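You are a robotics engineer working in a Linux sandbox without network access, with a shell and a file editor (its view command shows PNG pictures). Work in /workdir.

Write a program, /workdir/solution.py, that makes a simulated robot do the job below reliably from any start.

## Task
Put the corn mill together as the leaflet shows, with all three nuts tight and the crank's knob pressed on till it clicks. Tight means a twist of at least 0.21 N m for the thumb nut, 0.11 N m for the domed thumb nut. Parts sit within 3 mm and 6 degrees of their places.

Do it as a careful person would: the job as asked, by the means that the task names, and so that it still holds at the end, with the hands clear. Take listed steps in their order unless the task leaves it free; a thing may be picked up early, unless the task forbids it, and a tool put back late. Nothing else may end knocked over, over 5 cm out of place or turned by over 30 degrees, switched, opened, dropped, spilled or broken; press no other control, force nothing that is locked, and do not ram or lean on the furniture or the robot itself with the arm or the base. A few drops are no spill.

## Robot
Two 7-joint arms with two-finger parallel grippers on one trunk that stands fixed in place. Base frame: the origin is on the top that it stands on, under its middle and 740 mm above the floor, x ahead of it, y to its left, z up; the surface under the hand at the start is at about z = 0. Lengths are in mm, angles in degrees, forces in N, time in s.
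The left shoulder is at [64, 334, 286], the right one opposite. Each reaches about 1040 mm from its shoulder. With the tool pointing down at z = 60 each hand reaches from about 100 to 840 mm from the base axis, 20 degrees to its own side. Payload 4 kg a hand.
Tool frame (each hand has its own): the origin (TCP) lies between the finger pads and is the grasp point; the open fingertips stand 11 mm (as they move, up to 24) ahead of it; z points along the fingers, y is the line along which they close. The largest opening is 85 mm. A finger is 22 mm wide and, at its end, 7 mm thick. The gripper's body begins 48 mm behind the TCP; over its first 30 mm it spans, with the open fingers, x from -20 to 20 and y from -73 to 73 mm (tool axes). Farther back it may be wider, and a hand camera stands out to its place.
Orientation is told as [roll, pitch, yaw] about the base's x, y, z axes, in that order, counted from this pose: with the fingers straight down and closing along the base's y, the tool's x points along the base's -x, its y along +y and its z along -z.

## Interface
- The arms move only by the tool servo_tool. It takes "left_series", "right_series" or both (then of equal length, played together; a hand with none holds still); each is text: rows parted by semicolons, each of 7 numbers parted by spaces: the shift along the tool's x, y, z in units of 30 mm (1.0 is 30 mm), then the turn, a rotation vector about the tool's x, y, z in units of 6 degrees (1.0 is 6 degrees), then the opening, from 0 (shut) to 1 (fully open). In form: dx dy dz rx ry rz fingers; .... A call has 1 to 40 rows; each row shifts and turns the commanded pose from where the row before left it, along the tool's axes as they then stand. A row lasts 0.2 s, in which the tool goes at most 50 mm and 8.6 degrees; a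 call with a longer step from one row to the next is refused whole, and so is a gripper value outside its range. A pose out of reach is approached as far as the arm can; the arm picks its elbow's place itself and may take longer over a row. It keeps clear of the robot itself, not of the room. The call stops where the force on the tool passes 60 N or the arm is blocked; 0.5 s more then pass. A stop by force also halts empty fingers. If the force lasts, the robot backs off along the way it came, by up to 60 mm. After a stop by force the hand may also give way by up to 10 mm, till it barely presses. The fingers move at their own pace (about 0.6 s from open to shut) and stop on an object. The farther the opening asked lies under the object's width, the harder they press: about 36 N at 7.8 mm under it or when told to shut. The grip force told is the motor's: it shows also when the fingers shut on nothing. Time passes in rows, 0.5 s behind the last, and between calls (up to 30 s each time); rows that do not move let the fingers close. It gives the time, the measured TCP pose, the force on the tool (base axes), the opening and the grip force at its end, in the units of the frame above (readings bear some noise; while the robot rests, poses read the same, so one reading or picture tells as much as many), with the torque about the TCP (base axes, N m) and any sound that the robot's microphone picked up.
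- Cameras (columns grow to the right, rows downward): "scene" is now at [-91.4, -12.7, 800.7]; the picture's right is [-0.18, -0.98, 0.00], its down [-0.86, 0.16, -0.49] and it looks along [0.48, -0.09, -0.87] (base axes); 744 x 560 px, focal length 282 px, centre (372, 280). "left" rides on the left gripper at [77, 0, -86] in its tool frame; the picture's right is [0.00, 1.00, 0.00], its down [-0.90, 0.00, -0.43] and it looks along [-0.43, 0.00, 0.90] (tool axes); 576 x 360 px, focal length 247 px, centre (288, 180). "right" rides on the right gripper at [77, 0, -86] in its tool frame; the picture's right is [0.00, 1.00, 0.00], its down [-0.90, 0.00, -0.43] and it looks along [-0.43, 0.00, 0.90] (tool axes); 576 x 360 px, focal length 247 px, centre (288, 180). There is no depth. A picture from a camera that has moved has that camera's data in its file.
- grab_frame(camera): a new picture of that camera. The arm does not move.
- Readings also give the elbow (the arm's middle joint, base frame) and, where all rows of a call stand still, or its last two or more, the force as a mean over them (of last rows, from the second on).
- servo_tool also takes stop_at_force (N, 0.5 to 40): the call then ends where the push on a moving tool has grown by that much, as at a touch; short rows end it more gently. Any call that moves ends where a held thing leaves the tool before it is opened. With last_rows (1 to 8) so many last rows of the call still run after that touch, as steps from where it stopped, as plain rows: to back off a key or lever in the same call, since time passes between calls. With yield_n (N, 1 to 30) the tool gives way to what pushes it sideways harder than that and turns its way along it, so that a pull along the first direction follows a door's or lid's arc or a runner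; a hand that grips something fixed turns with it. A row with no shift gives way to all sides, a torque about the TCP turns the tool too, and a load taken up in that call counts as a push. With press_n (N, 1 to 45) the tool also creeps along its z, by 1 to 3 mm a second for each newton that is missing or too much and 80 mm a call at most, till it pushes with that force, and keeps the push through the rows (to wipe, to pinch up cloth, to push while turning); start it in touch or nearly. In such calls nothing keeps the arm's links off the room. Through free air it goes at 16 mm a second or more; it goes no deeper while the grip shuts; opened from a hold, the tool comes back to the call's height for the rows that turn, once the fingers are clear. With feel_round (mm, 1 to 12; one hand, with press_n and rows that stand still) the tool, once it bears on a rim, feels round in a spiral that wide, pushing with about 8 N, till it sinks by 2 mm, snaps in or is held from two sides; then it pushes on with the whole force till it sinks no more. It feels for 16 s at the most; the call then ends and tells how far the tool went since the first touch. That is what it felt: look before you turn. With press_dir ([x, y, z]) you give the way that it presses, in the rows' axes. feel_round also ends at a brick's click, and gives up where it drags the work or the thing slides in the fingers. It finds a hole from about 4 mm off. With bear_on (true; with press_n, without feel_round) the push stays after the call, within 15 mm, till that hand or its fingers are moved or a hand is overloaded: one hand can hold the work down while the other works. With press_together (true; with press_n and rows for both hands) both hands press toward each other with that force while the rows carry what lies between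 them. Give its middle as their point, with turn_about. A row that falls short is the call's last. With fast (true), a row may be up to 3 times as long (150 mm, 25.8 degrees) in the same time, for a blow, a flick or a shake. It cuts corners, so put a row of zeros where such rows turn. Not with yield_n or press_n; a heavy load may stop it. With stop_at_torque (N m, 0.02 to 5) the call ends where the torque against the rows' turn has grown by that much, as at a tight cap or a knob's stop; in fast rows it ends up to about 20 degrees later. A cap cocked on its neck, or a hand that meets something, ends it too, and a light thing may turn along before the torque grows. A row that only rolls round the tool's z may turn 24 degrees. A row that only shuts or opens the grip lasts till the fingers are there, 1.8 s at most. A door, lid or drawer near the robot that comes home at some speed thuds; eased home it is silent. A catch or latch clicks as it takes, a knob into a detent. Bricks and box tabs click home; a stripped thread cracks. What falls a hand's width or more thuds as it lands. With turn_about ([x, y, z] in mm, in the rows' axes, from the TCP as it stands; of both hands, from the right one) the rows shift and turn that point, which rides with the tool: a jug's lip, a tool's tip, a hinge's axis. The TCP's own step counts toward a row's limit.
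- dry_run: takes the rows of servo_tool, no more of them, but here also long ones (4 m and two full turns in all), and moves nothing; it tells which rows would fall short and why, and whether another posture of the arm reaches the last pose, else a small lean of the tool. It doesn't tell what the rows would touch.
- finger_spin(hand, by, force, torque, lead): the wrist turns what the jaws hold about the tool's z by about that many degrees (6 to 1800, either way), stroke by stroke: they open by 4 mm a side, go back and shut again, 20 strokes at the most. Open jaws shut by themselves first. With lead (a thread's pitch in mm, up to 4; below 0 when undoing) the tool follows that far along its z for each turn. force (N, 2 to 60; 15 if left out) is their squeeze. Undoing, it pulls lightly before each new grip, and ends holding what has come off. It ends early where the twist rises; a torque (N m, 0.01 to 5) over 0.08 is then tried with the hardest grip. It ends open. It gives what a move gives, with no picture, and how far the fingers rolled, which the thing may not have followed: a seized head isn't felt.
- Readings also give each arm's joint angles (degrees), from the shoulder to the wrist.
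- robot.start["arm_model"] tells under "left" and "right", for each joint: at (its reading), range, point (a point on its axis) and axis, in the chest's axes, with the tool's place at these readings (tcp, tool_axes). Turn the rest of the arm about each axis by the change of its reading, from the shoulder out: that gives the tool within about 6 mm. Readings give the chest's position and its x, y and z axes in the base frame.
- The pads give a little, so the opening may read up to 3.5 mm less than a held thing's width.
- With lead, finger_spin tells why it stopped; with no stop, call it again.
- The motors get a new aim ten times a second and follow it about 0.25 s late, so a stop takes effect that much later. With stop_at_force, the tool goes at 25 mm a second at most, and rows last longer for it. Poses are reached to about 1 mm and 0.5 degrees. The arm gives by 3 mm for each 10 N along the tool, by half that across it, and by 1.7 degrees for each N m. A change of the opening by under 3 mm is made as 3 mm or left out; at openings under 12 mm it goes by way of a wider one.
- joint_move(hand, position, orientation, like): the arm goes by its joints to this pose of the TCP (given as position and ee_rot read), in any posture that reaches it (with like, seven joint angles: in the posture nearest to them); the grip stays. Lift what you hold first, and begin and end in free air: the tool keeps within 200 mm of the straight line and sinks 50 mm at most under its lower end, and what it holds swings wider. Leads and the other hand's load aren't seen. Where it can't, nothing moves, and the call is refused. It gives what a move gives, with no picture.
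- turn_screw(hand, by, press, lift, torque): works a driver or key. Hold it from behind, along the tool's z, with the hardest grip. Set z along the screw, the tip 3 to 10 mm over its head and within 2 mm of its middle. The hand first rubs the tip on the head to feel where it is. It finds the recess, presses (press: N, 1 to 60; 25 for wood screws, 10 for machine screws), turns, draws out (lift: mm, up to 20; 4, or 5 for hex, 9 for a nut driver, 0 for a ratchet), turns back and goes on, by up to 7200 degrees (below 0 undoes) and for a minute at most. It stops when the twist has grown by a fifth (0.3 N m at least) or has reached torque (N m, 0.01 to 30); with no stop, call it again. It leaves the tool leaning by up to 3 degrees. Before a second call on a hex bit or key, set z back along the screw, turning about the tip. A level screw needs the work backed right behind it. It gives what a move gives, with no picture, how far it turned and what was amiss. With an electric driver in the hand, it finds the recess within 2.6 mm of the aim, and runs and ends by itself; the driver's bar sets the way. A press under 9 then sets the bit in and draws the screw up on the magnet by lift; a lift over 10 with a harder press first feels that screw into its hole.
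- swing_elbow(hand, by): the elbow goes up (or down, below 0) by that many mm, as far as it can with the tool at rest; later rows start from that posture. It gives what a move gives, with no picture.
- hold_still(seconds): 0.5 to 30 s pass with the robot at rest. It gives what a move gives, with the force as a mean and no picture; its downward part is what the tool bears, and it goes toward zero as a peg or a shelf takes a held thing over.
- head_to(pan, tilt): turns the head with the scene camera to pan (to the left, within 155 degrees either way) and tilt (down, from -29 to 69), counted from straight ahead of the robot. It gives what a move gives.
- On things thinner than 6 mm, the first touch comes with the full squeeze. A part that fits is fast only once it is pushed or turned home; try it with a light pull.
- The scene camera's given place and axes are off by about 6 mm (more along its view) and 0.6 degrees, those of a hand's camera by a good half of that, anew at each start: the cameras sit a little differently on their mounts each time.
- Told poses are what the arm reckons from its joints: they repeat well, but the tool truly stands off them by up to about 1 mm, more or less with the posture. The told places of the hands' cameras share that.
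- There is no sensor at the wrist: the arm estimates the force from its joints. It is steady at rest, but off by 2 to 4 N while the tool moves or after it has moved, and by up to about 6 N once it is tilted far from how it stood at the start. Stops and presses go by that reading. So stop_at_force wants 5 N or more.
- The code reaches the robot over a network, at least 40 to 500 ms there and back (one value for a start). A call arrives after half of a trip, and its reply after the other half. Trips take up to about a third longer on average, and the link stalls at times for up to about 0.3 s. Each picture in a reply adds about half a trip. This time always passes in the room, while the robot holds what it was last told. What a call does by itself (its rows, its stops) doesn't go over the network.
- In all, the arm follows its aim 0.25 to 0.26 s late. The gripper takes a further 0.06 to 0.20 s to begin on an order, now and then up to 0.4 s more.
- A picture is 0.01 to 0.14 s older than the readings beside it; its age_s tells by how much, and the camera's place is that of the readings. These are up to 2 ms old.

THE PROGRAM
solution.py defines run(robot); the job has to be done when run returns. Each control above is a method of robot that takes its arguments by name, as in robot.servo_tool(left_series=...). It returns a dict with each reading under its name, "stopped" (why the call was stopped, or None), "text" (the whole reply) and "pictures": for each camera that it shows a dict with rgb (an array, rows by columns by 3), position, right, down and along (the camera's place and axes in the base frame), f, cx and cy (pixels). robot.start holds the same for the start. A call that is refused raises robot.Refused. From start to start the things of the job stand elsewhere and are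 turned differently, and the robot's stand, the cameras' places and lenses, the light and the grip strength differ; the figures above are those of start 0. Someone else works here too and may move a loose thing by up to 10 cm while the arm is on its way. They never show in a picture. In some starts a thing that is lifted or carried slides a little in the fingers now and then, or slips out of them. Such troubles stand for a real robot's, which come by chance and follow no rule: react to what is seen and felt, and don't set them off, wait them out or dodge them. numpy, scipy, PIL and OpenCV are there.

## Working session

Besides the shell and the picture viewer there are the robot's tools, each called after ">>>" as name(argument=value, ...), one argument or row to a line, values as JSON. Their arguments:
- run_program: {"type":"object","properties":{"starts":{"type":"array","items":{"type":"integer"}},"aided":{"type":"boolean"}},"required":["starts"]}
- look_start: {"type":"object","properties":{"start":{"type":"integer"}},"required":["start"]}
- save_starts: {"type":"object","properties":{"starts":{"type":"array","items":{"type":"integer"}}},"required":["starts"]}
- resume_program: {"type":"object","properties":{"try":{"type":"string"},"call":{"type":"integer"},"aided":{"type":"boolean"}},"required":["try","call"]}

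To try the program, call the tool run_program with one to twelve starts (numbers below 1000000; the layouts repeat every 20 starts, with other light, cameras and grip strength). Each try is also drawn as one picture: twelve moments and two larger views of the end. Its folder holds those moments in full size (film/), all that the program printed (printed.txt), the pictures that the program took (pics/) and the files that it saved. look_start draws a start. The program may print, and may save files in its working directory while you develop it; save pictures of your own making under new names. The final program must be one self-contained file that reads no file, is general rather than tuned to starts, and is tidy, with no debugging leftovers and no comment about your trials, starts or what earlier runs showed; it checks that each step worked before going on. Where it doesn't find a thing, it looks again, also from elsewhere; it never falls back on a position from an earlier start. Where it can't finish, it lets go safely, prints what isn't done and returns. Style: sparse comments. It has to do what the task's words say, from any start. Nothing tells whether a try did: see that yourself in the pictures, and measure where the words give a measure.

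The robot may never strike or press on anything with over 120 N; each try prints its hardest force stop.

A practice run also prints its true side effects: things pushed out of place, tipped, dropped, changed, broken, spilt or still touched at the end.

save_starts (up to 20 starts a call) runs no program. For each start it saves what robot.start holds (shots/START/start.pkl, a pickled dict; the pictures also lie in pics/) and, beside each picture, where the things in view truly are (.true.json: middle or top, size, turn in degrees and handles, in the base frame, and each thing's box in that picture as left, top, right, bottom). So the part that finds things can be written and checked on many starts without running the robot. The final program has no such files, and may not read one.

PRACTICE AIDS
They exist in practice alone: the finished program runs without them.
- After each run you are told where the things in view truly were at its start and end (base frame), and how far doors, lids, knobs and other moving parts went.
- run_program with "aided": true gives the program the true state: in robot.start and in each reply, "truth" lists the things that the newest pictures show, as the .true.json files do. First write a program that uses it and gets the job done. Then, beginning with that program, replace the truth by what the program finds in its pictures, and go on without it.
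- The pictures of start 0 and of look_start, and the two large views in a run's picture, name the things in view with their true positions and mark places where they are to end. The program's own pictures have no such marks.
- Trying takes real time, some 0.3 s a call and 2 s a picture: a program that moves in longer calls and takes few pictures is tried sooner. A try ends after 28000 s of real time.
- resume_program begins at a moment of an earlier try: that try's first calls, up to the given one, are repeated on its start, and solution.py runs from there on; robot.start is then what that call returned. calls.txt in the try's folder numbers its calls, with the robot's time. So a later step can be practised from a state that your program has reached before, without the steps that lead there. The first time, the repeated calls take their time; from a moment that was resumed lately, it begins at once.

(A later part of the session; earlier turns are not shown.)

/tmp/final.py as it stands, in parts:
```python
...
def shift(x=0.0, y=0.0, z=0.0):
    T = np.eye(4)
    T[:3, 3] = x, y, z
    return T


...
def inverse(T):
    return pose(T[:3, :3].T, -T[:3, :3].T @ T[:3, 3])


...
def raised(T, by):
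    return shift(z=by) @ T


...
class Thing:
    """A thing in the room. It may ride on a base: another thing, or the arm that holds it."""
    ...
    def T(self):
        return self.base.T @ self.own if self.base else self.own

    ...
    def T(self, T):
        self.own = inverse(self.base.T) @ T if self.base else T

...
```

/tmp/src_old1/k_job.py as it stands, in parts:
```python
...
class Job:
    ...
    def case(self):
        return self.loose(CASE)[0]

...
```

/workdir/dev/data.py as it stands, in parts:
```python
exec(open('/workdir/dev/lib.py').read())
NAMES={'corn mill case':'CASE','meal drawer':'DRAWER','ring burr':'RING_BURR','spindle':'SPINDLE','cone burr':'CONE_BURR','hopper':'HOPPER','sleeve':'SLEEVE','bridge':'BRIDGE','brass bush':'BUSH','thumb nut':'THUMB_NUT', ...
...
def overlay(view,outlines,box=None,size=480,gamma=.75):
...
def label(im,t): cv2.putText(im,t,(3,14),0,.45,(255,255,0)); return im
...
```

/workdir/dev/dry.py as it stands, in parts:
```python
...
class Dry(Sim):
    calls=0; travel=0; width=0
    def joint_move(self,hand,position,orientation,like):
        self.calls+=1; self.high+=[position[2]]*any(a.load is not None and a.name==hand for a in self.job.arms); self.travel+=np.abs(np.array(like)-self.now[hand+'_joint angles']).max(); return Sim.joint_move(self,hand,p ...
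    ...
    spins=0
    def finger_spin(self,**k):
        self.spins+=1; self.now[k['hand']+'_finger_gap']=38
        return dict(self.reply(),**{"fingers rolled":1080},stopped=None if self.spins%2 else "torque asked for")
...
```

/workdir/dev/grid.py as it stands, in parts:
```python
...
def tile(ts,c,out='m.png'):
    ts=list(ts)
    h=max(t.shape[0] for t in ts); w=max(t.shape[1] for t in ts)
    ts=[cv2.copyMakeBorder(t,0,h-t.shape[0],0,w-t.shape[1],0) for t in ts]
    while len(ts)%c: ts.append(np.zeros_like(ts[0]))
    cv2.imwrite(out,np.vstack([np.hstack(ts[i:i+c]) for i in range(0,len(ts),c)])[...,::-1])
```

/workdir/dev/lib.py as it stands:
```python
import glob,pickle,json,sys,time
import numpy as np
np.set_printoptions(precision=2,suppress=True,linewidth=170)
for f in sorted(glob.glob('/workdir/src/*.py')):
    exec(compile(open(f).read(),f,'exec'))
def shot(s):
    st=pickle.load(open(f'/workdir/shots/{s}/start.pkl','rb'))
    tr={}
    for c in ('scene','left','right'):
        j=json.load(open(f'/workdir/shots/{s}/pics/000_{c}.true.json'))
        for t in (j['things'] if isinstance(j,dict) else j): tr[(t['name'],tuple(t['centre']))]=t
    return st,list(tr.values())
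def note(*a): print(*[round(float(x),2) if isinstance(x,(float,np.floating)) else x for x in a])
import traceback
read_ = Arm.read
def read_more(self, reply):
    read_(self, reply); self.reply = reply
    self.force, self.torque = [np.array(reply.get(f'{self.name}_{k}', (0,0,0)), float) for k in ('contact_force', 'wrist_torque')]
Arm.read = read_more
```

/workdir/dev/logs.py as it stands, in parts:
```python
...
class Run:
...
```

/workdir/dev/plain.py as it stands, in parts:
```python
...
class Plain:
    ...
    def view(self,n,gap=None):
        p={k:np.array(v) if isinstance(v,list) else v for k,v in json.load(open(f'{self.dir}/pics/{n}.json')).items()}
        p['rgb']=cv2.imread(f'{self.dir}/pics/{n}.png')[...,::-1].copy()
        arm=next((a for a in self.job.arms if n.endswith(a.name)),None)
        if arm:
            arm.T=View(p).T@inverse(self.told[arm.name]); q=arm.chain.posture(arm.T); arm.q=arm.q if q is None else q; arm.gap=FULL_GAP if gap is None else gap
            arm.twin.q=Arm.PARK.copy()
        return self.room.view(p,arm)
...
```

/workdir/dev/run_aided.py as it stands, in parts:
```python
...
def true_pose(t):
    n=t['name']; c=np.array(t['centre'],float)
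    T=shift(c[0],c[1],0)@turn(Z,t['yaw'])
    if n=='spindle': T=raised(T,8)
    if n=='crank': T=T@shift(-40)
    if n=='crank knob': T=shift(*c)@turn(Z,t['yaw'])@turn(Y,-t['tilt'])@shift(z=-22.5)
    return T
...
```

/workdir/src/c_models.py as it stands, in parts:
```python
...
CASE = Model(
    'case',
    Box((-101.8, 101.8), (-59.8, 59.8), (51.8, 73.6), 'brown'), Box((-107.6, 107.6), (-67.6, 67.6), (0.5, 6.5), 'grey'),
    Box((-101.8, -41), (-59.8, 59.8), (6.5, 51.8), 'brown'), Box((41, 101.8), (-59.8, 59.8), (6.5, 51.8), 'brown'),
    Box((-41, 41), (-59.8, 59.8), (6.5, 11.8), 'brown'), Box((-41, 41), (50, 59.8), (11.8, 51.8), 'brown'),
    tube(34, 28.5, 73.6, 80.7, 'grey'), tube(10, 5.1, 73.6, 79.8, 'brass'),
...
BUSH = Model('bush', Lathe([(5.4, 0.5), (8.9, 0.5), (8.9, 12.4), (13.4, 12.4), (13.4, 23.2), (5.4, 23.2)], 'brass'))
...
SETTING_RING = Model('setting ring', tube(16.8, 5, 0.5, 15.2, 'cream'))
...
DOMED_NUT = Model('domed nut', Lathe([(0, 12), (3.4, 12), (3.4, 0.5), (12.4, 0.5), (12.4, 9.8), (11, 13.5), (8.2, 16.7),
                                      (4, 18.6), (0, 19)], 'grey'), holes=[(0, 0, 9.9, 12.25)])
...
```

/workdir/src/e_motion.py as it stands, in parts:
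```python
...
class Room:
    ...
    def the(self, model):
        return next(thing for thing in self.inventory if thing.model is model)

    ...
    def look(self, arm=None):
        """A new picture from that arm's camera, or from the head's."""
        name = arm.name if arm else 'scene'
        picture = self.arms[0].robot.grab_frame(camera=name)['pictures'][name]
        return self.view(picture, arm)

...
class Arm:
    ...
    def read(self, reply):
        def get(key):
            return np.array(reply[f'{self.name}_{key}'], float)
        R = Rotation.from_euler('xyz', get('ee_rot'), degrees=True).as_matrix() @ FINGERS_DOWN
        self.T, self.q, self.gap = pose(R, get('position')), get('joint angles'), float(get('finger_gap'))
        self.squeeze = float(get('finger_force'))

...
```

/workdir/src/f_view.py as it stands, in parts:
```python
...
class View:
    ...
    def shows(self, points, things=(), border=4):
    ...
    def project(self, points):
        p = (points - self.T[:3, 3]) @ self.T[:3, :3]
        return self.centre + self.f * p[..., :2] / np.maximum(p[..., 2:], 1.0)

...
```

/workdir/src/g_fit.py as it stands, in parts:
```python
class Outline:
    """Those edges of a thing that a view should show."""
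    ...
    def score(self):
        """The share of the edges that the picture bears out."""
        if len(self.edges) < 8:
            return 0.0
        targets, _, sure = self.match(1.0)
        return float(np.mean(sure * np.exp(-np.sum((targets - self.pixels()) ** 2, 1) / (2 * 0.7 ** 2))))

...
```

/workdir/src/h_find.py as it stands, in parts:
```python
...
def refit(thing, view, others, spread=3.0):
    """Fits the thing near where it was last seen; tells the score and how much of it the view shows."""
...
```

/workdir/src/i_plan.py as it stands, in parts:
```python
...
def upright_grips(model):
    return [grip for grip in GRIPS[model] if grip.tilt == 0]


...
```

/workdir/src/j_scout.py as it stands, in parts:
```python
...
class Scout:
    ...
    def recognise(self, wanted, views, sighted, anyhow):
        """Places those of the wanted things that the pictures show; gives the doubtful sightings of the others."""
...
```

View /workdir/m.png

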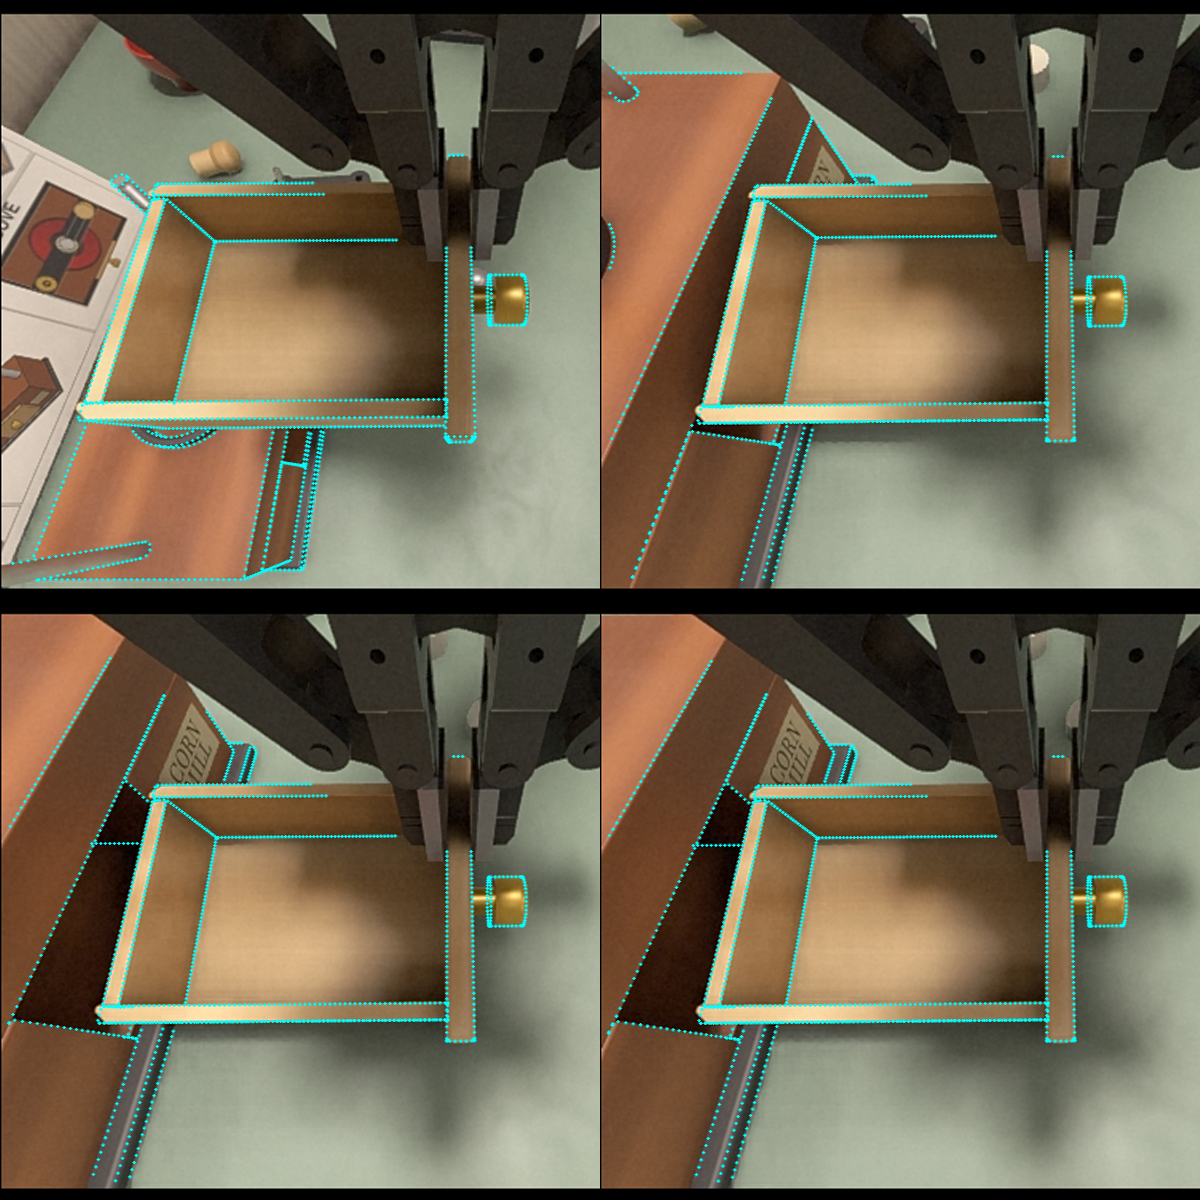

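```bash
cd /workdir; cat > /tmp/a.py <<'EOF'
exec(open('/workdir/dev/plain.py').read())
P=Plain('020',104)
c=np.array([304,-325,14.]); ims=[]
print(len(P.names))
for n in P.names[-110:]:
    v=P.view(n)
    if v.shows(c[None])[0] and np.linalg.norm(v.eye-c)<420:
        px=v.project(c[None])[0]; r=60*v.f/np.linalg.norm(v.eye-c)
        ims.append(label(overlay(v,[],box=(px-r,px+r),size=200),'%s %d'%(n,np.linalg.norm(v.eye-c))))
tile(ims[:42],7)
EOF
export OMP_NUM_THREADS=1; python /tmp/a.py
```

```text
calibrated 0.92
calibrated 0.85
155
```

View /workdir/m.png

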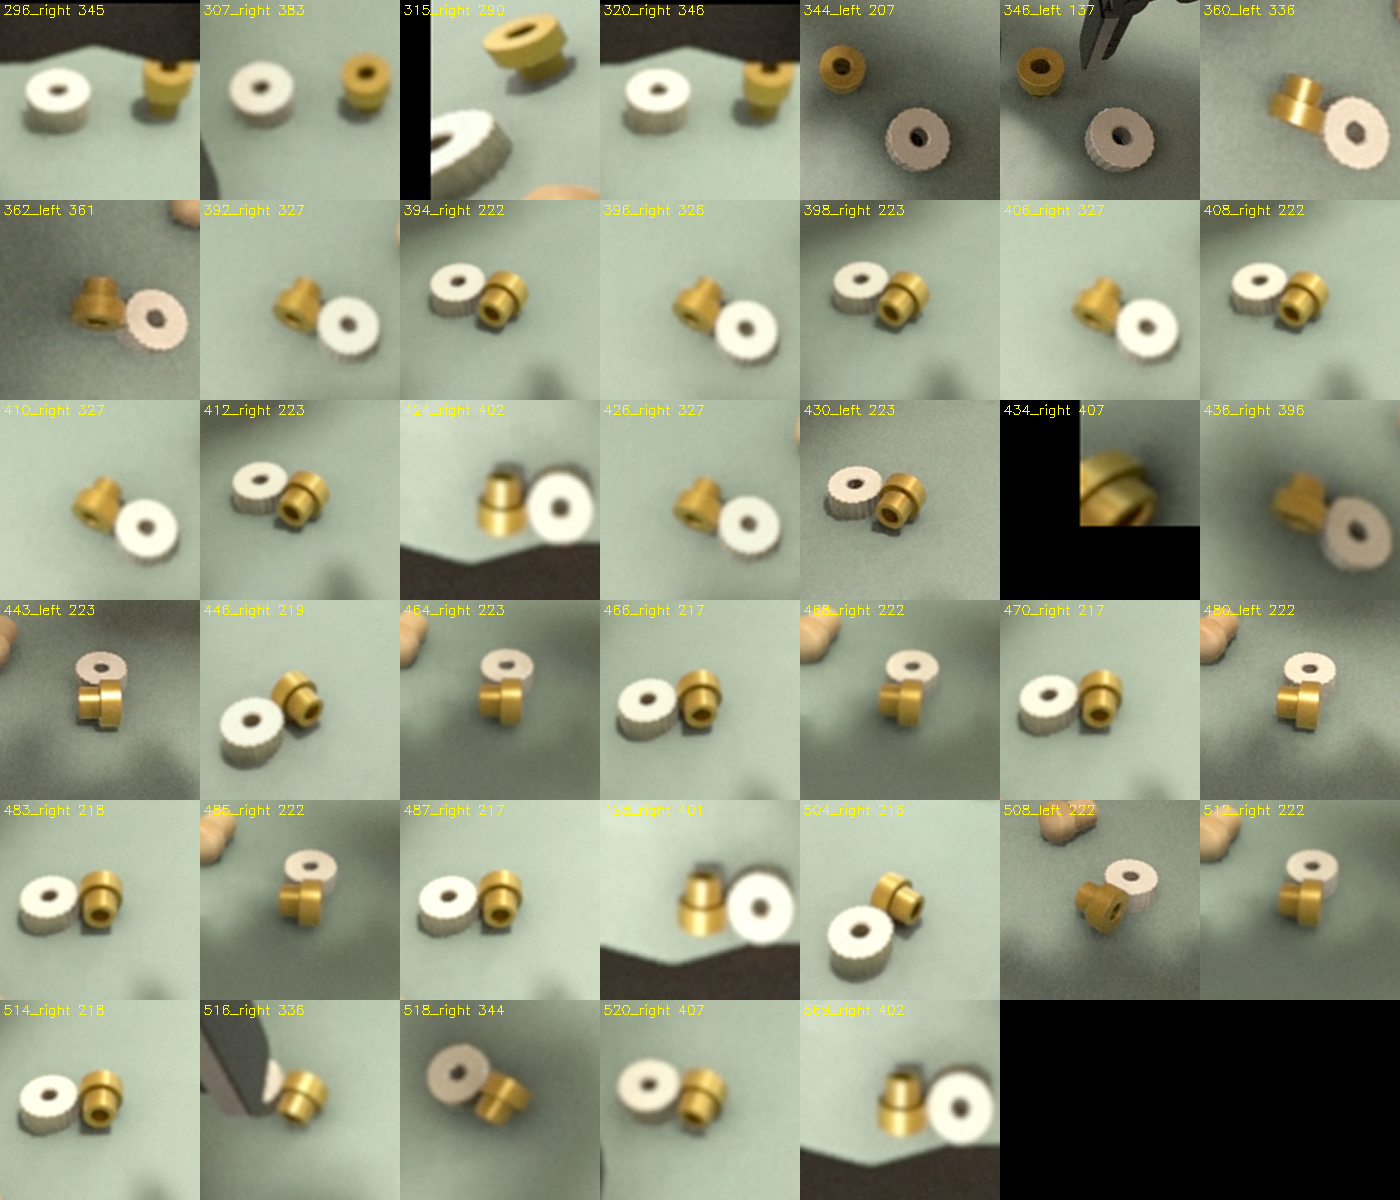

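```bash
cd /workdir; cat > /tmp/a.py <<'EOF'
exec(open('/workdir/dev/plain.py').read())
P=Plain('020',104); room=P.room
for a in P.job.arms: pass
ring=room.the(SETTING_RING); bush=room.the(BUSH)
for names in (['360_left','362_left'],['360_left','362_left','394_right','398_right'],['443_left','446_right'],['464_right','466_right']):
  views=[P.view(n) for n in names]
  for y in (-347,-356):
    ring.own,ring.lost=shift(302,y,0),False; bush.lost=True
    for v in views:
        c=Thing(SETTING_RING,ring.T); k=Outline(v,c).score(); print('   glance',round(k,2),np.round(refit(c,v,[]),2),c.T[:2,3],end='')
    print()
    d=P.job.scout.recognise([bush],views,{},True); print(names,y,'lost' if bush.lost else (bush.centre,bush.T[2,2]),[(x.centre,x.T[2,2]) for x in d])
EOF
export OMP_NUM_THREADS=1; python /tmp/a.py
```

```text
calibrated 0.92
calibrated 0.85
   glance 0.13 [0.74 1.  ] [ 301.15 -355.18]   glance 0.14 [0.73 1.  ] [ 300.93 -354.84]
found bush 0.5 [139.6  -47.78  11.85] 1.0 [(0.49, 'bush', 164, 1.0), (0.47, 'bush', 2, 1.0)]
['360_left', '362_left'] -347 (array([139.6 , -47.78,  11.85]), np.float64(1.0000000000000002)) []
   glance 0.53 [0.74 1.  ] [ 301.15 -355.18]   glance 0.5 [0.75 1.  ] [ 300.92 -354.88]
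found bush 0.59 [ 302.92 -324.76   13.4 ] 0.0 [(0.5, 'bush', 322, 1.0), (0.49, 'bush', 175, 1.0)]
['360_left', '362_left'] -356 (array([ 302.92, -324.76,   13.4 ]), np.float64(2.2204460492503136e-16)) []
   glance 0.13 [0.74 1.  ] [ 301.15 -355.18]   glance 0.14 [0.73 1.  ] [ 300.93 -354.84]   glance 0.1 [0.72 1.  ] [ 301.99 -355.74]   glance 0.09 [0.72 1.  ] [ 301.84 -355.42]
found bush 0.59 [ 274.97 -158.51   11.85] 1.0 [(0.5, 'bush', 175, 1.0), (0.47, 'bush', 173, 1.0)]
['360_left', '362_left', '394_right', '398_right'] -347 (array([ 274.97, -158.51,   11.85]), np.float64(1.0000000000000002)) []
   glance 0.53 [0.74 1.  ] [ 301.15 -355.18]   glance 0.5 [0.75 1.  ] [ 300.92 -354.88]   glance 0.7 [0.72 1.  ] [ 301.98 -355.75]   glance 0.64 [0.72 1.  ] [ 301.84 -355.43]
found bush 0.6 [ 304.37 -325.51   13.4 ] 0.0 [(0.6, 'bush', 0, 0.0), (0.59, 'bush', 170, 1.0)]
['360_left', '362_left', '394_right', '398_right'] -356 (array([ 304.37, -325.51,   13.4 ]), np.float64(2.2204460492503126e-16)) []
   glance 0.22 [0.7 1. ] [ 302.79 -354.29]   glance 0.1 [0.73 1.  ] [ 301.92 -355.17]
found bush 0.47 [ 274.52 -167.04   11.85] 1.0 [(0.39, 'bush', 9, 0.0), (0.38, 'bush', 17, 0.4)]
['443_left', '446_right'] -347 (array([ 274.52, -167.04,   11.85]), np.float64(1.0000000000000002)) []
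   glance 0.43 [0.71 1.  ] [ 302.79 -354.34]   glance 0.56 [0.73 1.  ] [ 301.92 -355.18]
found bush 0.47 [ 274.52 -167.04   11.85] 1.0 [(0.39, 'bush', 9, 0.0), (0.38, 'bush', 17, 0.4)]
['443_left', '446_right'] -356 (array([ 274.52, -167.04,   11.85]), np.float64(1.0000000000000002)) []
   glance 0.26 [0.71 1.  ] [ 301.88 -356.34]   glance 0.08 [0.81 1.  ] [ 301.8  -355.49]
found bush 0.51 [ 275.71 -163.15   11.85] 1.0 [(0.49, 'bush', 9, 0.4), (0.43, 'bush', 180, 0.4)]
['464_right', '466_right'] -347 (array([ 275.71, -163.15,   11.85]), np.float64(1.0000000000000002)) []
   glance 0.69 [0.71 1.  ] [ 301.88 -356.41]   glance 0.68 [0.8 1. ] [ 301.8  -355.49]
found bush 0.65 [ 303.62 -325.53   13.4 ] 0.0 [(0.51, 'bush', 165, 1.0), (0.49, 'bush', 171, 0.4)]
['464_right', '466_right'] -356 (array([ 303.62, -325.53,   13.4 ]), np.float64(2.2204460492503136e-16)) []
```

```bash
cd /workdir; cat > /tmp/a.py <<'EOF'
exec(open('/workdir/dev/plain.py').read())
ims=[]
for s in (109,106):
    P=Plain('020',s); case=Thing(CASE,true_pose(next(t for t in P.truth if t['name']=='corn mill case')))
    for n in P.names[-30:]:
        if 'scene' in n: continue
        v=P.view(n,24); rel=(inverse(case.T)@v.tool)
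        if np.linalg.norm(rel[:2,3])<8 and rel[2,3]>205:
            th=Thing(DOMED_NUT,v.tool@inverse(upright_grips(DOMED_NUT)[0].T)); 
            sc=[(round(Outline(v,Thing(DOMED_NUT,raised(th.T,-d))).score(),2)) for d in range(0,10)]
            print(s,n,rel[:3,3],th.T[2,3].round(1),sc)
            ims.append(label(overlay(v,[],box=((218,160),(358,300)),size=280),f'{s} {n}'))
tile(ims,5)
EOF
export OMP_NUM_THREADS=1; python /tmp/a.py; for s in 109 106; do tail -175 runs/020_start$s/calls.txt | sed 's/servo_tool/sv/; s/joint_move/JM/; s/grab_frame/PIC/;s/finger_spin/SPIN/;s/ s / /' | tr '\n' ';'; echo; echo; done
```

```text
calibrated 0.93
calibrated 0.94
109 540_left [  0.78  -0.89 269.99] 243.9 [0.17, 0.15, 0.23, 0.37, 0.61, 0.53, 0.34, 0.15, 0.08, 0.05]
109 542_left [  0.57  -1.42 246.7 ] 220.6 [0.09, 0.11, 0.2, 0.35, 0.65, 0.59, 0.44, 0.18, 0.12, 0.12]
109 559_left [ -1.14  -0.97 273.24] 247.1 [0.09, 0.13, 0.18, 0.29, 0.59, 0.61, 0.35, 0.16, 0.11, 0.11]
109 561_left [ -2.48   1.04 247.35] 221.2 [0.09, 0.11, 0.15, 0.27, 0.62, 0.61, 0.35, 0.17, 0.12, 0.13]
109 608_left [ -1.52   0.15 268.91] 242.8 [0.61, 0.4, 0.2, 0.08, 0.07, 0.05, 0.07, 0.08, 0.11, 0.17]
109 610_left [ -0.74   0.76 243.41] 217.3 [0.57, 0.47, 0.24, 0.08, 0.06, 0.1, 0.11, 0.08, 0.1, 0.2]
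calibrated 0.88
calibrated 0.96
106 449_left [  0.54   1.06 267.77] 241.7 [0.07, 0.09, 0.17, 0.25, 0.11, 0.08, 0.14, 0.2, 0.19, 0.16]
106 451_left [  0.9    1.04 241.01] 214.9 [0.1, 0.1, 0.18, 0.24, 0.13, 0.14, 0.15, 0.18, 0.19, 0.18]
106 501_left [  0.42   0.63 268.9 ] 242.8 [0.44, 0.57, 0.25, 0.06, 0.01, 0.03, 0.08, 0.1, 0.1, 0.12]
106 503_left [  0.78   0.12 242.54] 216.4 [0.46, 0.57, 0.28, 0.1, 0.04, 0.04, 0.06, 0.1, 0.15, 0.17]
106 571_left [  1.51   0.76 327.96] 301.8 [0.09, 0.07, 0.09, 0.1, 0.05, 0.05, 0.08, 0.07, 0.06, 0.07]
106 573_left [  1.56   0.7  257.51] 231.4 [0.07, 0.07, 0.1, 0.11, 0.11, 0.06, 0.06, 0.08, 0.06, 0.09]
525 1343.6 sv;526 1343.7 PIC;527 1348.2 JM;528 1353.9 JM;529 1355.3 sv;530 1355.4 PIC;531 1357.8 JM;532 1361.2 JM;533 1361.3 PIC;534 1368.2 JM;535 1368.3 PIC;536 1371.8 sv;537 1375.8 JM;538 1379.7 JM;539 1379.8 PIC;540 1381.5 sv;541 1381.6 PIC;542 1382.5 sv;543 1384.6 sv;544 1385.8 sv;545 1387.2 sv;546 1388.4 sv;547 1392.2 JM;548 1396.3 JM;549 1397.7 sv;550 1401.5 sv;551 1402.7 sv;552 1403.7 sv;553 1406.6 JM;554 1406.8 PIC;555 1408.7 sv;556 1408.8 PIC;557 1410.0 sv;558 1412.2 sv;559 1414.0 sv;560 1420.1 SPIN;561 1421.1 sv;562 1426.5 sv;563 1435.4 SPIN;564 1436.4 sv;565 1441.6 sv;566 1451.0 SPIN;567 1452.0 sv;568 1457.2 sv;569 1466.2 SPIN;570 1467.5 sv;571 1472.8 sv;572 1482.1 SPIN;573 1483.1 sv;574 1488.3 sv;575 1497.1 SPIN;576 1498.4 sv;577 1503.7 sv;578 1512.8 SPIN;579 1513.8 sv;580 1519.0 sv;581 1528.1 SPIN;582 1529.4 sv;583 1534.8 sv;584 1543.8 SPIN;585 1544.8 sv;586 1550.0 sv;587 1558.8 SPIN;588 1560.1 sv;589 1565.3 sv;590 1574.3 SPIN;591 1575.3 sv;592 1580.6 sv;593 1589.6 SPIN;594 1590.6 sv;595 1595.8 sv;596 1604.7 SPIN;597 1606.0 sv;598 1611.2 sv;599 1627.8 SPIN;600 1629.1 sv;601 1630.5 sv;602 1631.7 sv;603 1632.5 sv;604 1635.5 sv;605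 1637.0 sv;606 1638.3 sv;607 1639.4 sv;608 1640.4 sv;609 1643.2 JM;610 1646.5 sv;611 1650.8 JM;612 1656.0 JM;613 1657.4 sv;614 1657.5 PIC;615 1667.5 JM;616 1672.3 JM;617 1673.3 sv;618 1673.5 PIC;619 1675.0 sv;620 1675.1 PIC;621 1676.0 sv;622 1678.7 sv;623 1680.4 sv;624 1681.6 sv;625 1682.8 sv;626 1688.4 JM;627 1692.9 JM;628 1693.0 PIC;629 1694.5 sv;630 1696.5 sv;631 1699.2 sv;632 1700.2 sv;633 1701.3 sv;634 1702.6 sv;635 1705.8 JM;636 1707.0 sv;637 1707.2 PIC;638 1708.8 JM;639 1708.9 PIC;640 1713.3 JM;641 1713.5 PIC;642 1717.8 JM;643 1718.0 PIC;644 1723.2 sv;645 1729.2 JM;646 1734.3 JM;647 1734.4 PIC;648 1736.0 sv;649 1736.1 PIC;650 1737.1 sv;651 1739.5 sv;652 1741.0 sv;653 1742.2 sv;654 1743.4 sv;655 1747.0 JM;656 1751.1 JM;657 1753.7 JM;658 1753.8 PIC;659 1755.4 sv;660 1757.4 sv;661 1760.1 sv;662 1761.1 sv;663 1762.2 sv;664 1763.6 sv;665 1765.3 sv;666 1770.8 JM;667 1775.2 JM;668 1775.3 PIC;669 1777.0 sv;670 1777.1 PIC;671 1778.1 sv;672 1780.3 sv;673 1781.8 sv;674 1783.0 sv;675 1784.2 sv;676 1786.7 JM;677 1788.5 JM;678 1788.6 PIC;679 1790.5 sv;680 1790.7 PIC;681 1791.8 sv;682 1792.8 sv;683 1796.7 sv;684 1797.7 sv;685 1798.9 sv;686 1799.9 sv;687 1803.0 JM;688 1806.9 JM;689 1808.0 sv;690 1809.2 sv;691 1810.0 sv;692 1813.2 sv;693 1814.6 sv;694 1817.0 sv;695 1819.5 sv;696 1821.9 sv;697 1824.5 sv;698 1825.5 sv;699 1828.2 JM;

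445 1119.3 sv;446 1120.5 sv;447 1121.5 sv;448 1129.0 JM;449 1129.1 PIC;450 1131.0 sv;451 1131.0 PIC;452 1132.1 sv;453 1134.2 sv;454 1136.0 sv;455 1141.5 SPIN;456 1142.8 sv;457 1148.9 sv;458 1158.1 SPIN;459 1159.0 sv;460 1164.3 sv;461 1173.4 SPIN;462 1174.6 sv;463 1179.8 sv;464 1188.8 SPIN;465 1190.1 sv;466 1195.3 sv;467 1204.3 SPIN;468 1205.6 sv;469 1210.8 sv;470 1219.8 SPIN;471 1221.1 sv;472 1226.3 sv;473 1235.3 SPIN;474 1236.3 sv;475 1241.4 sv;476 1250.5 SPIN;477 1251.8 sv;478 1256.9 sv;479 1266.0 SPIN;480 1266.9 sv;481 1272.1 sv;482 1281.2 SPIN;483 1281.9 sv;484 1287.1 sv;485 1296.1 SPIN;486 1297.1 sv;487 1302.3 sv;488 1311.0 SPIN;489 1312.3 sv;490 1317.5 sv;491 1326.5 SPIN;492 1327.5 sv;493 1332.6 sv;494 1349.7 SPIN;495 1350.9 sv;496 1352.3 sv;497 1353.5 sv;498 1354.2 sv;499 1356.4 sv;500 1357.8 sv;501 1359.2 sv;502 1360.3 sv;503 1363.0 JM;504 1366.3 sv;505 1371.7 JM;506 1372.8 sv;507 1372.9 PIC;508 1380.0 JM;509 1381.6 sv;510 1385.4 sv;511 1386.5 sv;512 1387.7 sv;513 1390.4 JM;514 1391.5 sv;515 1391.6 PIC;516 1393.4 sv;517 1393.5 PIC;518 1394.5 sv;519 1396.5 sv;520 1408.5 SPIN;521 1409.5 sv;522 1410.8 sv;523 1412.0 sv;524 1412.8 sv;525 1415.7 sv;526 1417.1 sv;527 1418.6 sv;528 1419.6 sv;529 1420.6 sv;530 1423.1 JM;531 1426.3 sv;532 1431.7 JM;533 1433.0 sv;534 1433.1 PIC;535 1444.2 JM;536 1446.5 JM;537 1450.8 JM;538 1452.0 sv;539 1452.0 PIC;540 1453.5 sv;541 1453.6 PIC;542 1454.5 sv;543 1457.1 sv;544 1458.2 sv;545 1459.4 sv;546 1460.6 sv;547 1466.7 JM;548 1466.7 PIC;549 1468.2 sv;550 1470.2 sv;551 1472.6 sv;552 1473.5 sv;553 1474.7 sv;554 1475.9 sv;555 1478.5 JM;556 1479.7 sv;557 1479.7 PIC;558 1489.7 JM;559 1489.7 PIC;560 1492.2 JM;561 1495.5 JM;562 1497.7 JM;563 1501.2 JM;564 1505.2 JM;565 1505.3 PIC;566 1509.5 sv;567 1510.5 JM;568 1510.5 PIC;569 1512.0 sv;570 1512.0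 PIC;571 1512.9 sv;572 1515.3 sv;573 1516.5 sv;574 1517.6 sv;575 1518.8 sv;576 1527.2 JM;577 1530.0 JM;578 1530.0 PIC;579 1531.5 sv;580 1533.5 sv;581 1535.9 sv;582 1537.0 sv;583 1538.2 sv;584 1539.4 sv;585 1541.0 sv;586 1544.9 JM;587 1548.6 JM;588 1548.7 PIC;589 1550.3 sv;590 1550.4 PIC;591 1551.3 sv;592 1553.5 sv;593 1554.4 sv;594 1555.6 sv;595 1556.8 sv;596 1558.9 JM;597 1560.9 JM;598 1561.0 PIC;599 1562.8 sv;600 1562.9 PIC;601 1564.0 sv;602 1564.9 sv;603 1568.5 sv;604 1569.7 sv;605 1570.8 sv;606 1571.8 sv;607 1575.0 JM;608 1579.6 JM;609 1580.5 sv;610 1581.7 sv;611 1582.5 sv;612 1585.8 sv;613 1587.1 sv;614 1589.5 sv;615 1591.9 sv;616 1594.2 sv;617 1596.8 sv;618 1597.8 sv;619 1600.5 JM;
```

View /workdir/m.png

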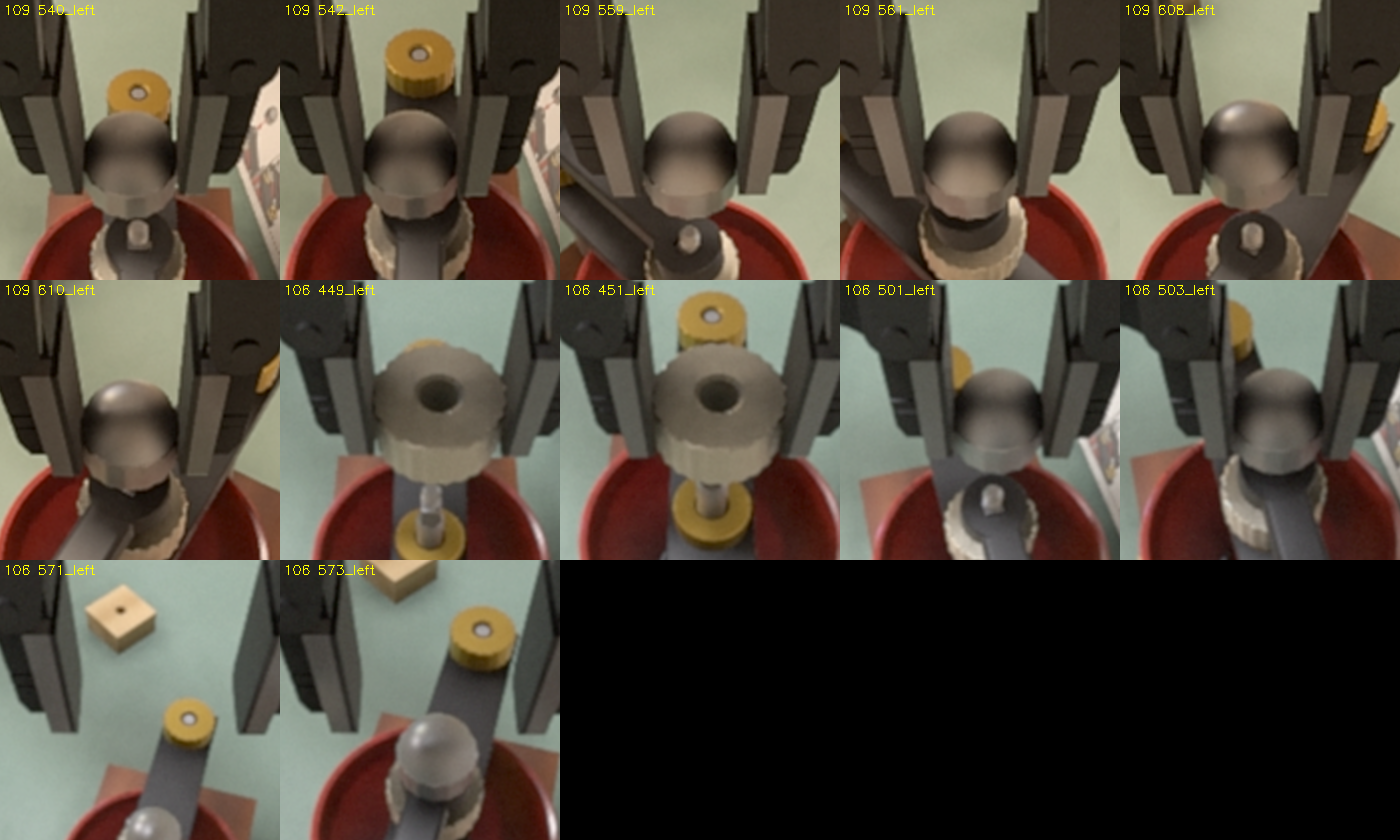

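```bash
cd /workdir; cat > /tmp/a.py <<'EOF'
exec(open('/workdir/dev/logs.py').read())
import collections
G=collections.Counter(); TOP=[]
for d in sorted(glob.glob('runs/01[5-9]_start*')):
    if not os.path.exists(d+'/log.pkl'): continue
    R=Run(os.path.basename(d))
    for i,e in enumerate(R.log):
        r=e['reply']
        if e['tool']=='finger_spin':
            h=e['args']['hand']; G[round(r[h+'_finger_gap']/3)*3,(r['stopped'] or '')[:70]]+=1
for k,v in sorted(G.items()): print(k,v)
EOF
export OMP_NUM_THREADS=1; python /tmp/a.py; grep -h -B3 "^top " runs/01[79]_start*/notes.txt | grep "^top" | awk '{print $2,$3}' | sort | uniq -c | head -3;  grep -h "^top " runs/01[79]_start*/notes.txt | python -c "
import sys,re,numpy as np
D={}
for l in sys.stdin:
    n=l[4:l.index('[')]; a=[list(map(float,x.split())) for x in re.findall(r'\[([^\]]*)\]',l)]; D.setdefault(n,[]).append([a[0][2],a[1][2]])
for n,v in D.items(): v=np.array(v); print(n,np.sort(v[:,0]).round(1),np.sort(v[:,1]).round(1))
"; grep -h -B4 "^top " runs/019_start50/notes.txt | cut -c1-250 | head -30
```

```text
Traceback (most recent call last):
  File "/tmp/a.py", line 6, in <module>
    R=Run(os.path.basename(d))
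  File "<string>", line 16, in __init__
  File "/workdir/src/k_job.py", line 13, in __init__
    self.arms = [Arm(robot, name, self.room) for name in ('left', 'right')]
                 ~~~^^^^^^^^^^^^^^^^^^^^^^^^
  File "/workdir/src/e_motion.py", line 117, in __init__
    self.read(robot.start)
    ~~~~~~~~~^^^^^^^^^^^^^
  File "<string>", line 51, in read_more
  File "<string>", line 17, in read_more
  File "<string>", line 17, in read_more
  File "<string>", line 17, in read_more
  [Previous line repeated 992 more times]
RecursionError: maximum recursion depth exceeded
```

```bash
cd /workdir; python - <<'EOF'
s=open('dev/lib.py').read().replace('read_ = Arm.read','read0_ = Arm.read').replace('    read_(self, reply)','    read0_(self, reply)')
open('dev/lib.py','w').write(s)
EOF
export OMP_NUM_THREADS=1; python /tmp/a.py; ls runs/019_start50; grep -h " top " runs/019_start50/notes.txt | head -3
```

```text
(12, '') 1
(30, 'the arm was blocked (upper arm on something outside); the commanded po') 1
(36, '') 68
(36, 'the twist at the wrist rose to the torque asked for') 21
(39, '') 127
(39, 'the twist at the wrist rose to the torque asked for') 7
(45, '') 413
(45, 'the twist at the wrist rose to the torque asked for') 60
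calls.pkl
calls.txt
film
film.png
log.pkl
notes.txt
pics
printed.txt
solution.py
[346 950s] top thumb nut [0.29 0.26 0.78] [ 2.8 -0.8  3.2]
[412 1216s] top thumb nut [0.36 0.04 0.88] [-0.3 -1.2  5.3]
[554 1638s] top domed nut [ 0.03 -0.64  0.38] [-0.3 -1.   4.7]
```

```bash
cd /workdir; grep -h "\] top " runs/01[5-9]_start*/notes.txt | python -c "
import sys,re,numpy as np
np.set_printoptions(linewidth=200,suppress=True)
D={}
for l in sys.stdin:
    l=l[l.index('] top')+6:]; n=l[:l.index('[')]; a=[list(map(float,x.split())) for x in re.findall(r'\[([^\]]*)\]',l)]; D.setdefault(n,[]).append([a[0][2],a[1][2]])
for n,v in D.items(): v=np.array(v); print(n,np.sort(v[:,0]).round(1),np.sort(v[:,1]).round(1))
"; grep -h -B3 "\] top " runs/019_start50/notes.txt | cut -c1-330 | head -30; grep -h "spin " runs/01[5-9]_start*/notes.txt | grep -E "\] 1[0-3]\.[0-9]+ \[" | head -3
```

```text
thumb nut  [-0.   0.2  0.2  0.3  0.4  0.4  0.4  0.5  0.5  0.5  0.5  0.6  0.6  0.6  0.6  0.6  0.6  0.6  0.7  0.7  0.7  0.7  0.7  0.7  0.7  0.7  0.7  0.7  0.7  0.7  0.7  0.7  0.8  0.8  0.8  0.8  0.8  0.8  0.8
  0.8  0.8  0.8  0.8  0.9  0.9  0.9  0.9  0.9  0.9  0.9  0.9  1.   1.   1.   1.   1.1  1.2  1.3  1.5  1.6] [3.2 3.9 4.1 4.1 4.2 4.2 4.2 4.2 4.4 4.4 4.4 4.4 4.6 4.6 4.7 4.7 4.7 4.7 4.8 4.8 4.9 4.9 4.9 5.  5.  5.1 5.1 5.1 5.2 5.2 5.2 5.2 5.2 5.3 5.3 5.3 5.3 5.3 5.4 5.4 5.5 5.5 5.5 5.6 5.6 5.6 5.6 5.6 5.7
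 5.8 5.8 5.9 6.  6.  6.1 6.1 6.2 6.3 6.4 6.8]
domed nut  [-0.7 -0.2 -0.1 -0.1 -0.   0.1  0.1  0.2  0.2  0.2  0.2  0.2  0.2  0.3  0.3  0.3  0.3  0.4  0.4  0.4  0.4  0.5  0.5  0.7  0.7  0.7  0.7  0.8] [4.2 4.4 4.4 4.4 4.5 4.5 4.5 4.7 4.7 4.8 4.8 4.9 5.1 5.1 5.2 5.2 5.2 5.3 5.4 5.4 5.5 5.5 5.5 5.6 5.7 5.8 5.8 6.2]
knob  [-2.  -1.9 -1.8 -1.8 -1.6 -1.5 -1.5 -1.5 -1.5 -1.4 -1.4 -1.2 -1.2 -1.1 -1.1 -1.  -1.  -1.  -0.7 -0.7 -0.6 -0.6 -0.5 -0.4 -0.4 -0.4  0. ] [3.2 3.6 3.8 3.8 3.8 4.  4.1 4.1 4.2 4.3 4.4 4.4 4.5 4.5 4.5 4.5 4.5 4.6 4.6 4.7 4.8 4.8 4.9 5.2 5.2 5.3 5.3]
[337 917s] spin 0.07 [0.4  0.   0.41] 44.9 [ 1.8 -1.3  1.3] [ 0.16  0.04 -0.02] [ 43.   7. -22. 125.   3.  49. -84.]
[340 940s]    >> finger_spin fingers rolled: 61.0 | strokes: 2 | stopped: the twist at the wrist rose to the torque asked for
[340 940s] spin 0 [0.1  0.   0.01] 45.1 [ 1.7 -2.1 -0.9] [0.29 0.21 0.03] [ 27.   8. -40. 124.   7.  49.  57.]
[346 950s] top thumb nut [0.29 0.26 0.78] [ 2.8 -0.8  3.2]
--
[403 1184s] spin 0.08 [ 0.3   0.1  -0.39] 44.4 [ 1.5 -0.6  0.2] [0.06 0.08 0.01] [ 37.  17.   0. 111.  -0.  53. -75.]
[406 1206s]    >> finger_spin fingers rolled: 68.0 | strokes: 3 | stopped: the twist at the wrist rose to the torque asked for
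[406 1206s] spin 0 [-0.2   0.1  -0.09] 45.1 [ 1.4 -1.4  0.1] [ 0.25 -0.11  0.03] [ 22.  18. -18. 110.   7.  53.   9.]
[412 1216s] top thumb nut [0.36 0.04 0.88] [-0.3 -1.2  5.3]
--
[545 1605s] spin 0.16 [ 0.    0.5  -0.11] 37.2 [-0.7 -2.1 -1.7] [ 0.3  -0.11 -0.05] [ 37.  32. -42.  86.  22.  70.  72.]
[548 1627s]    >> finger_spin fingers rolled: 80.0 | strokes: 3 | stopped: the twist at the wrist rose to the torque asked for
[548 1627s] spin 0 [-1.1   0.2   0.49] 38.1 [ 0.5 -1.9 -2.1] [ 0.18  0.06 -0.05] [ 47.  28. -25.  87.  13.  68.  12.]
[554 1638s] top domed nut [ 0.03 -0.64  0.38] [-0.3 -1.   4.7]
--
[597 1729s] confirm case 0.89 0.11 [0.52 0.07 0.  ] -0.0
[600 1736s] pin [0. 0.] stopped in row 15 (left hand): the force on the tool changed by as muc [-0.45 -0.16  1.5 ] [-0.7 -1.3 -1.3]
[600 1736s] let go knob [ 1.41 -0.    1.54] [-0.7 -1.3 -1.3]
[610 1754s] top knob [-0.41 -0.63 -1.4 ] [-2.  -1.6  4.5]
[506 1409s] spin 5.44 [3.2  0.7  3.69] 12.8 [-0.2  0.1 -0.4] [ 0.01 -0.1  -0.04] [ 49.  43. -25.  60.  18.  80.  75.]
```

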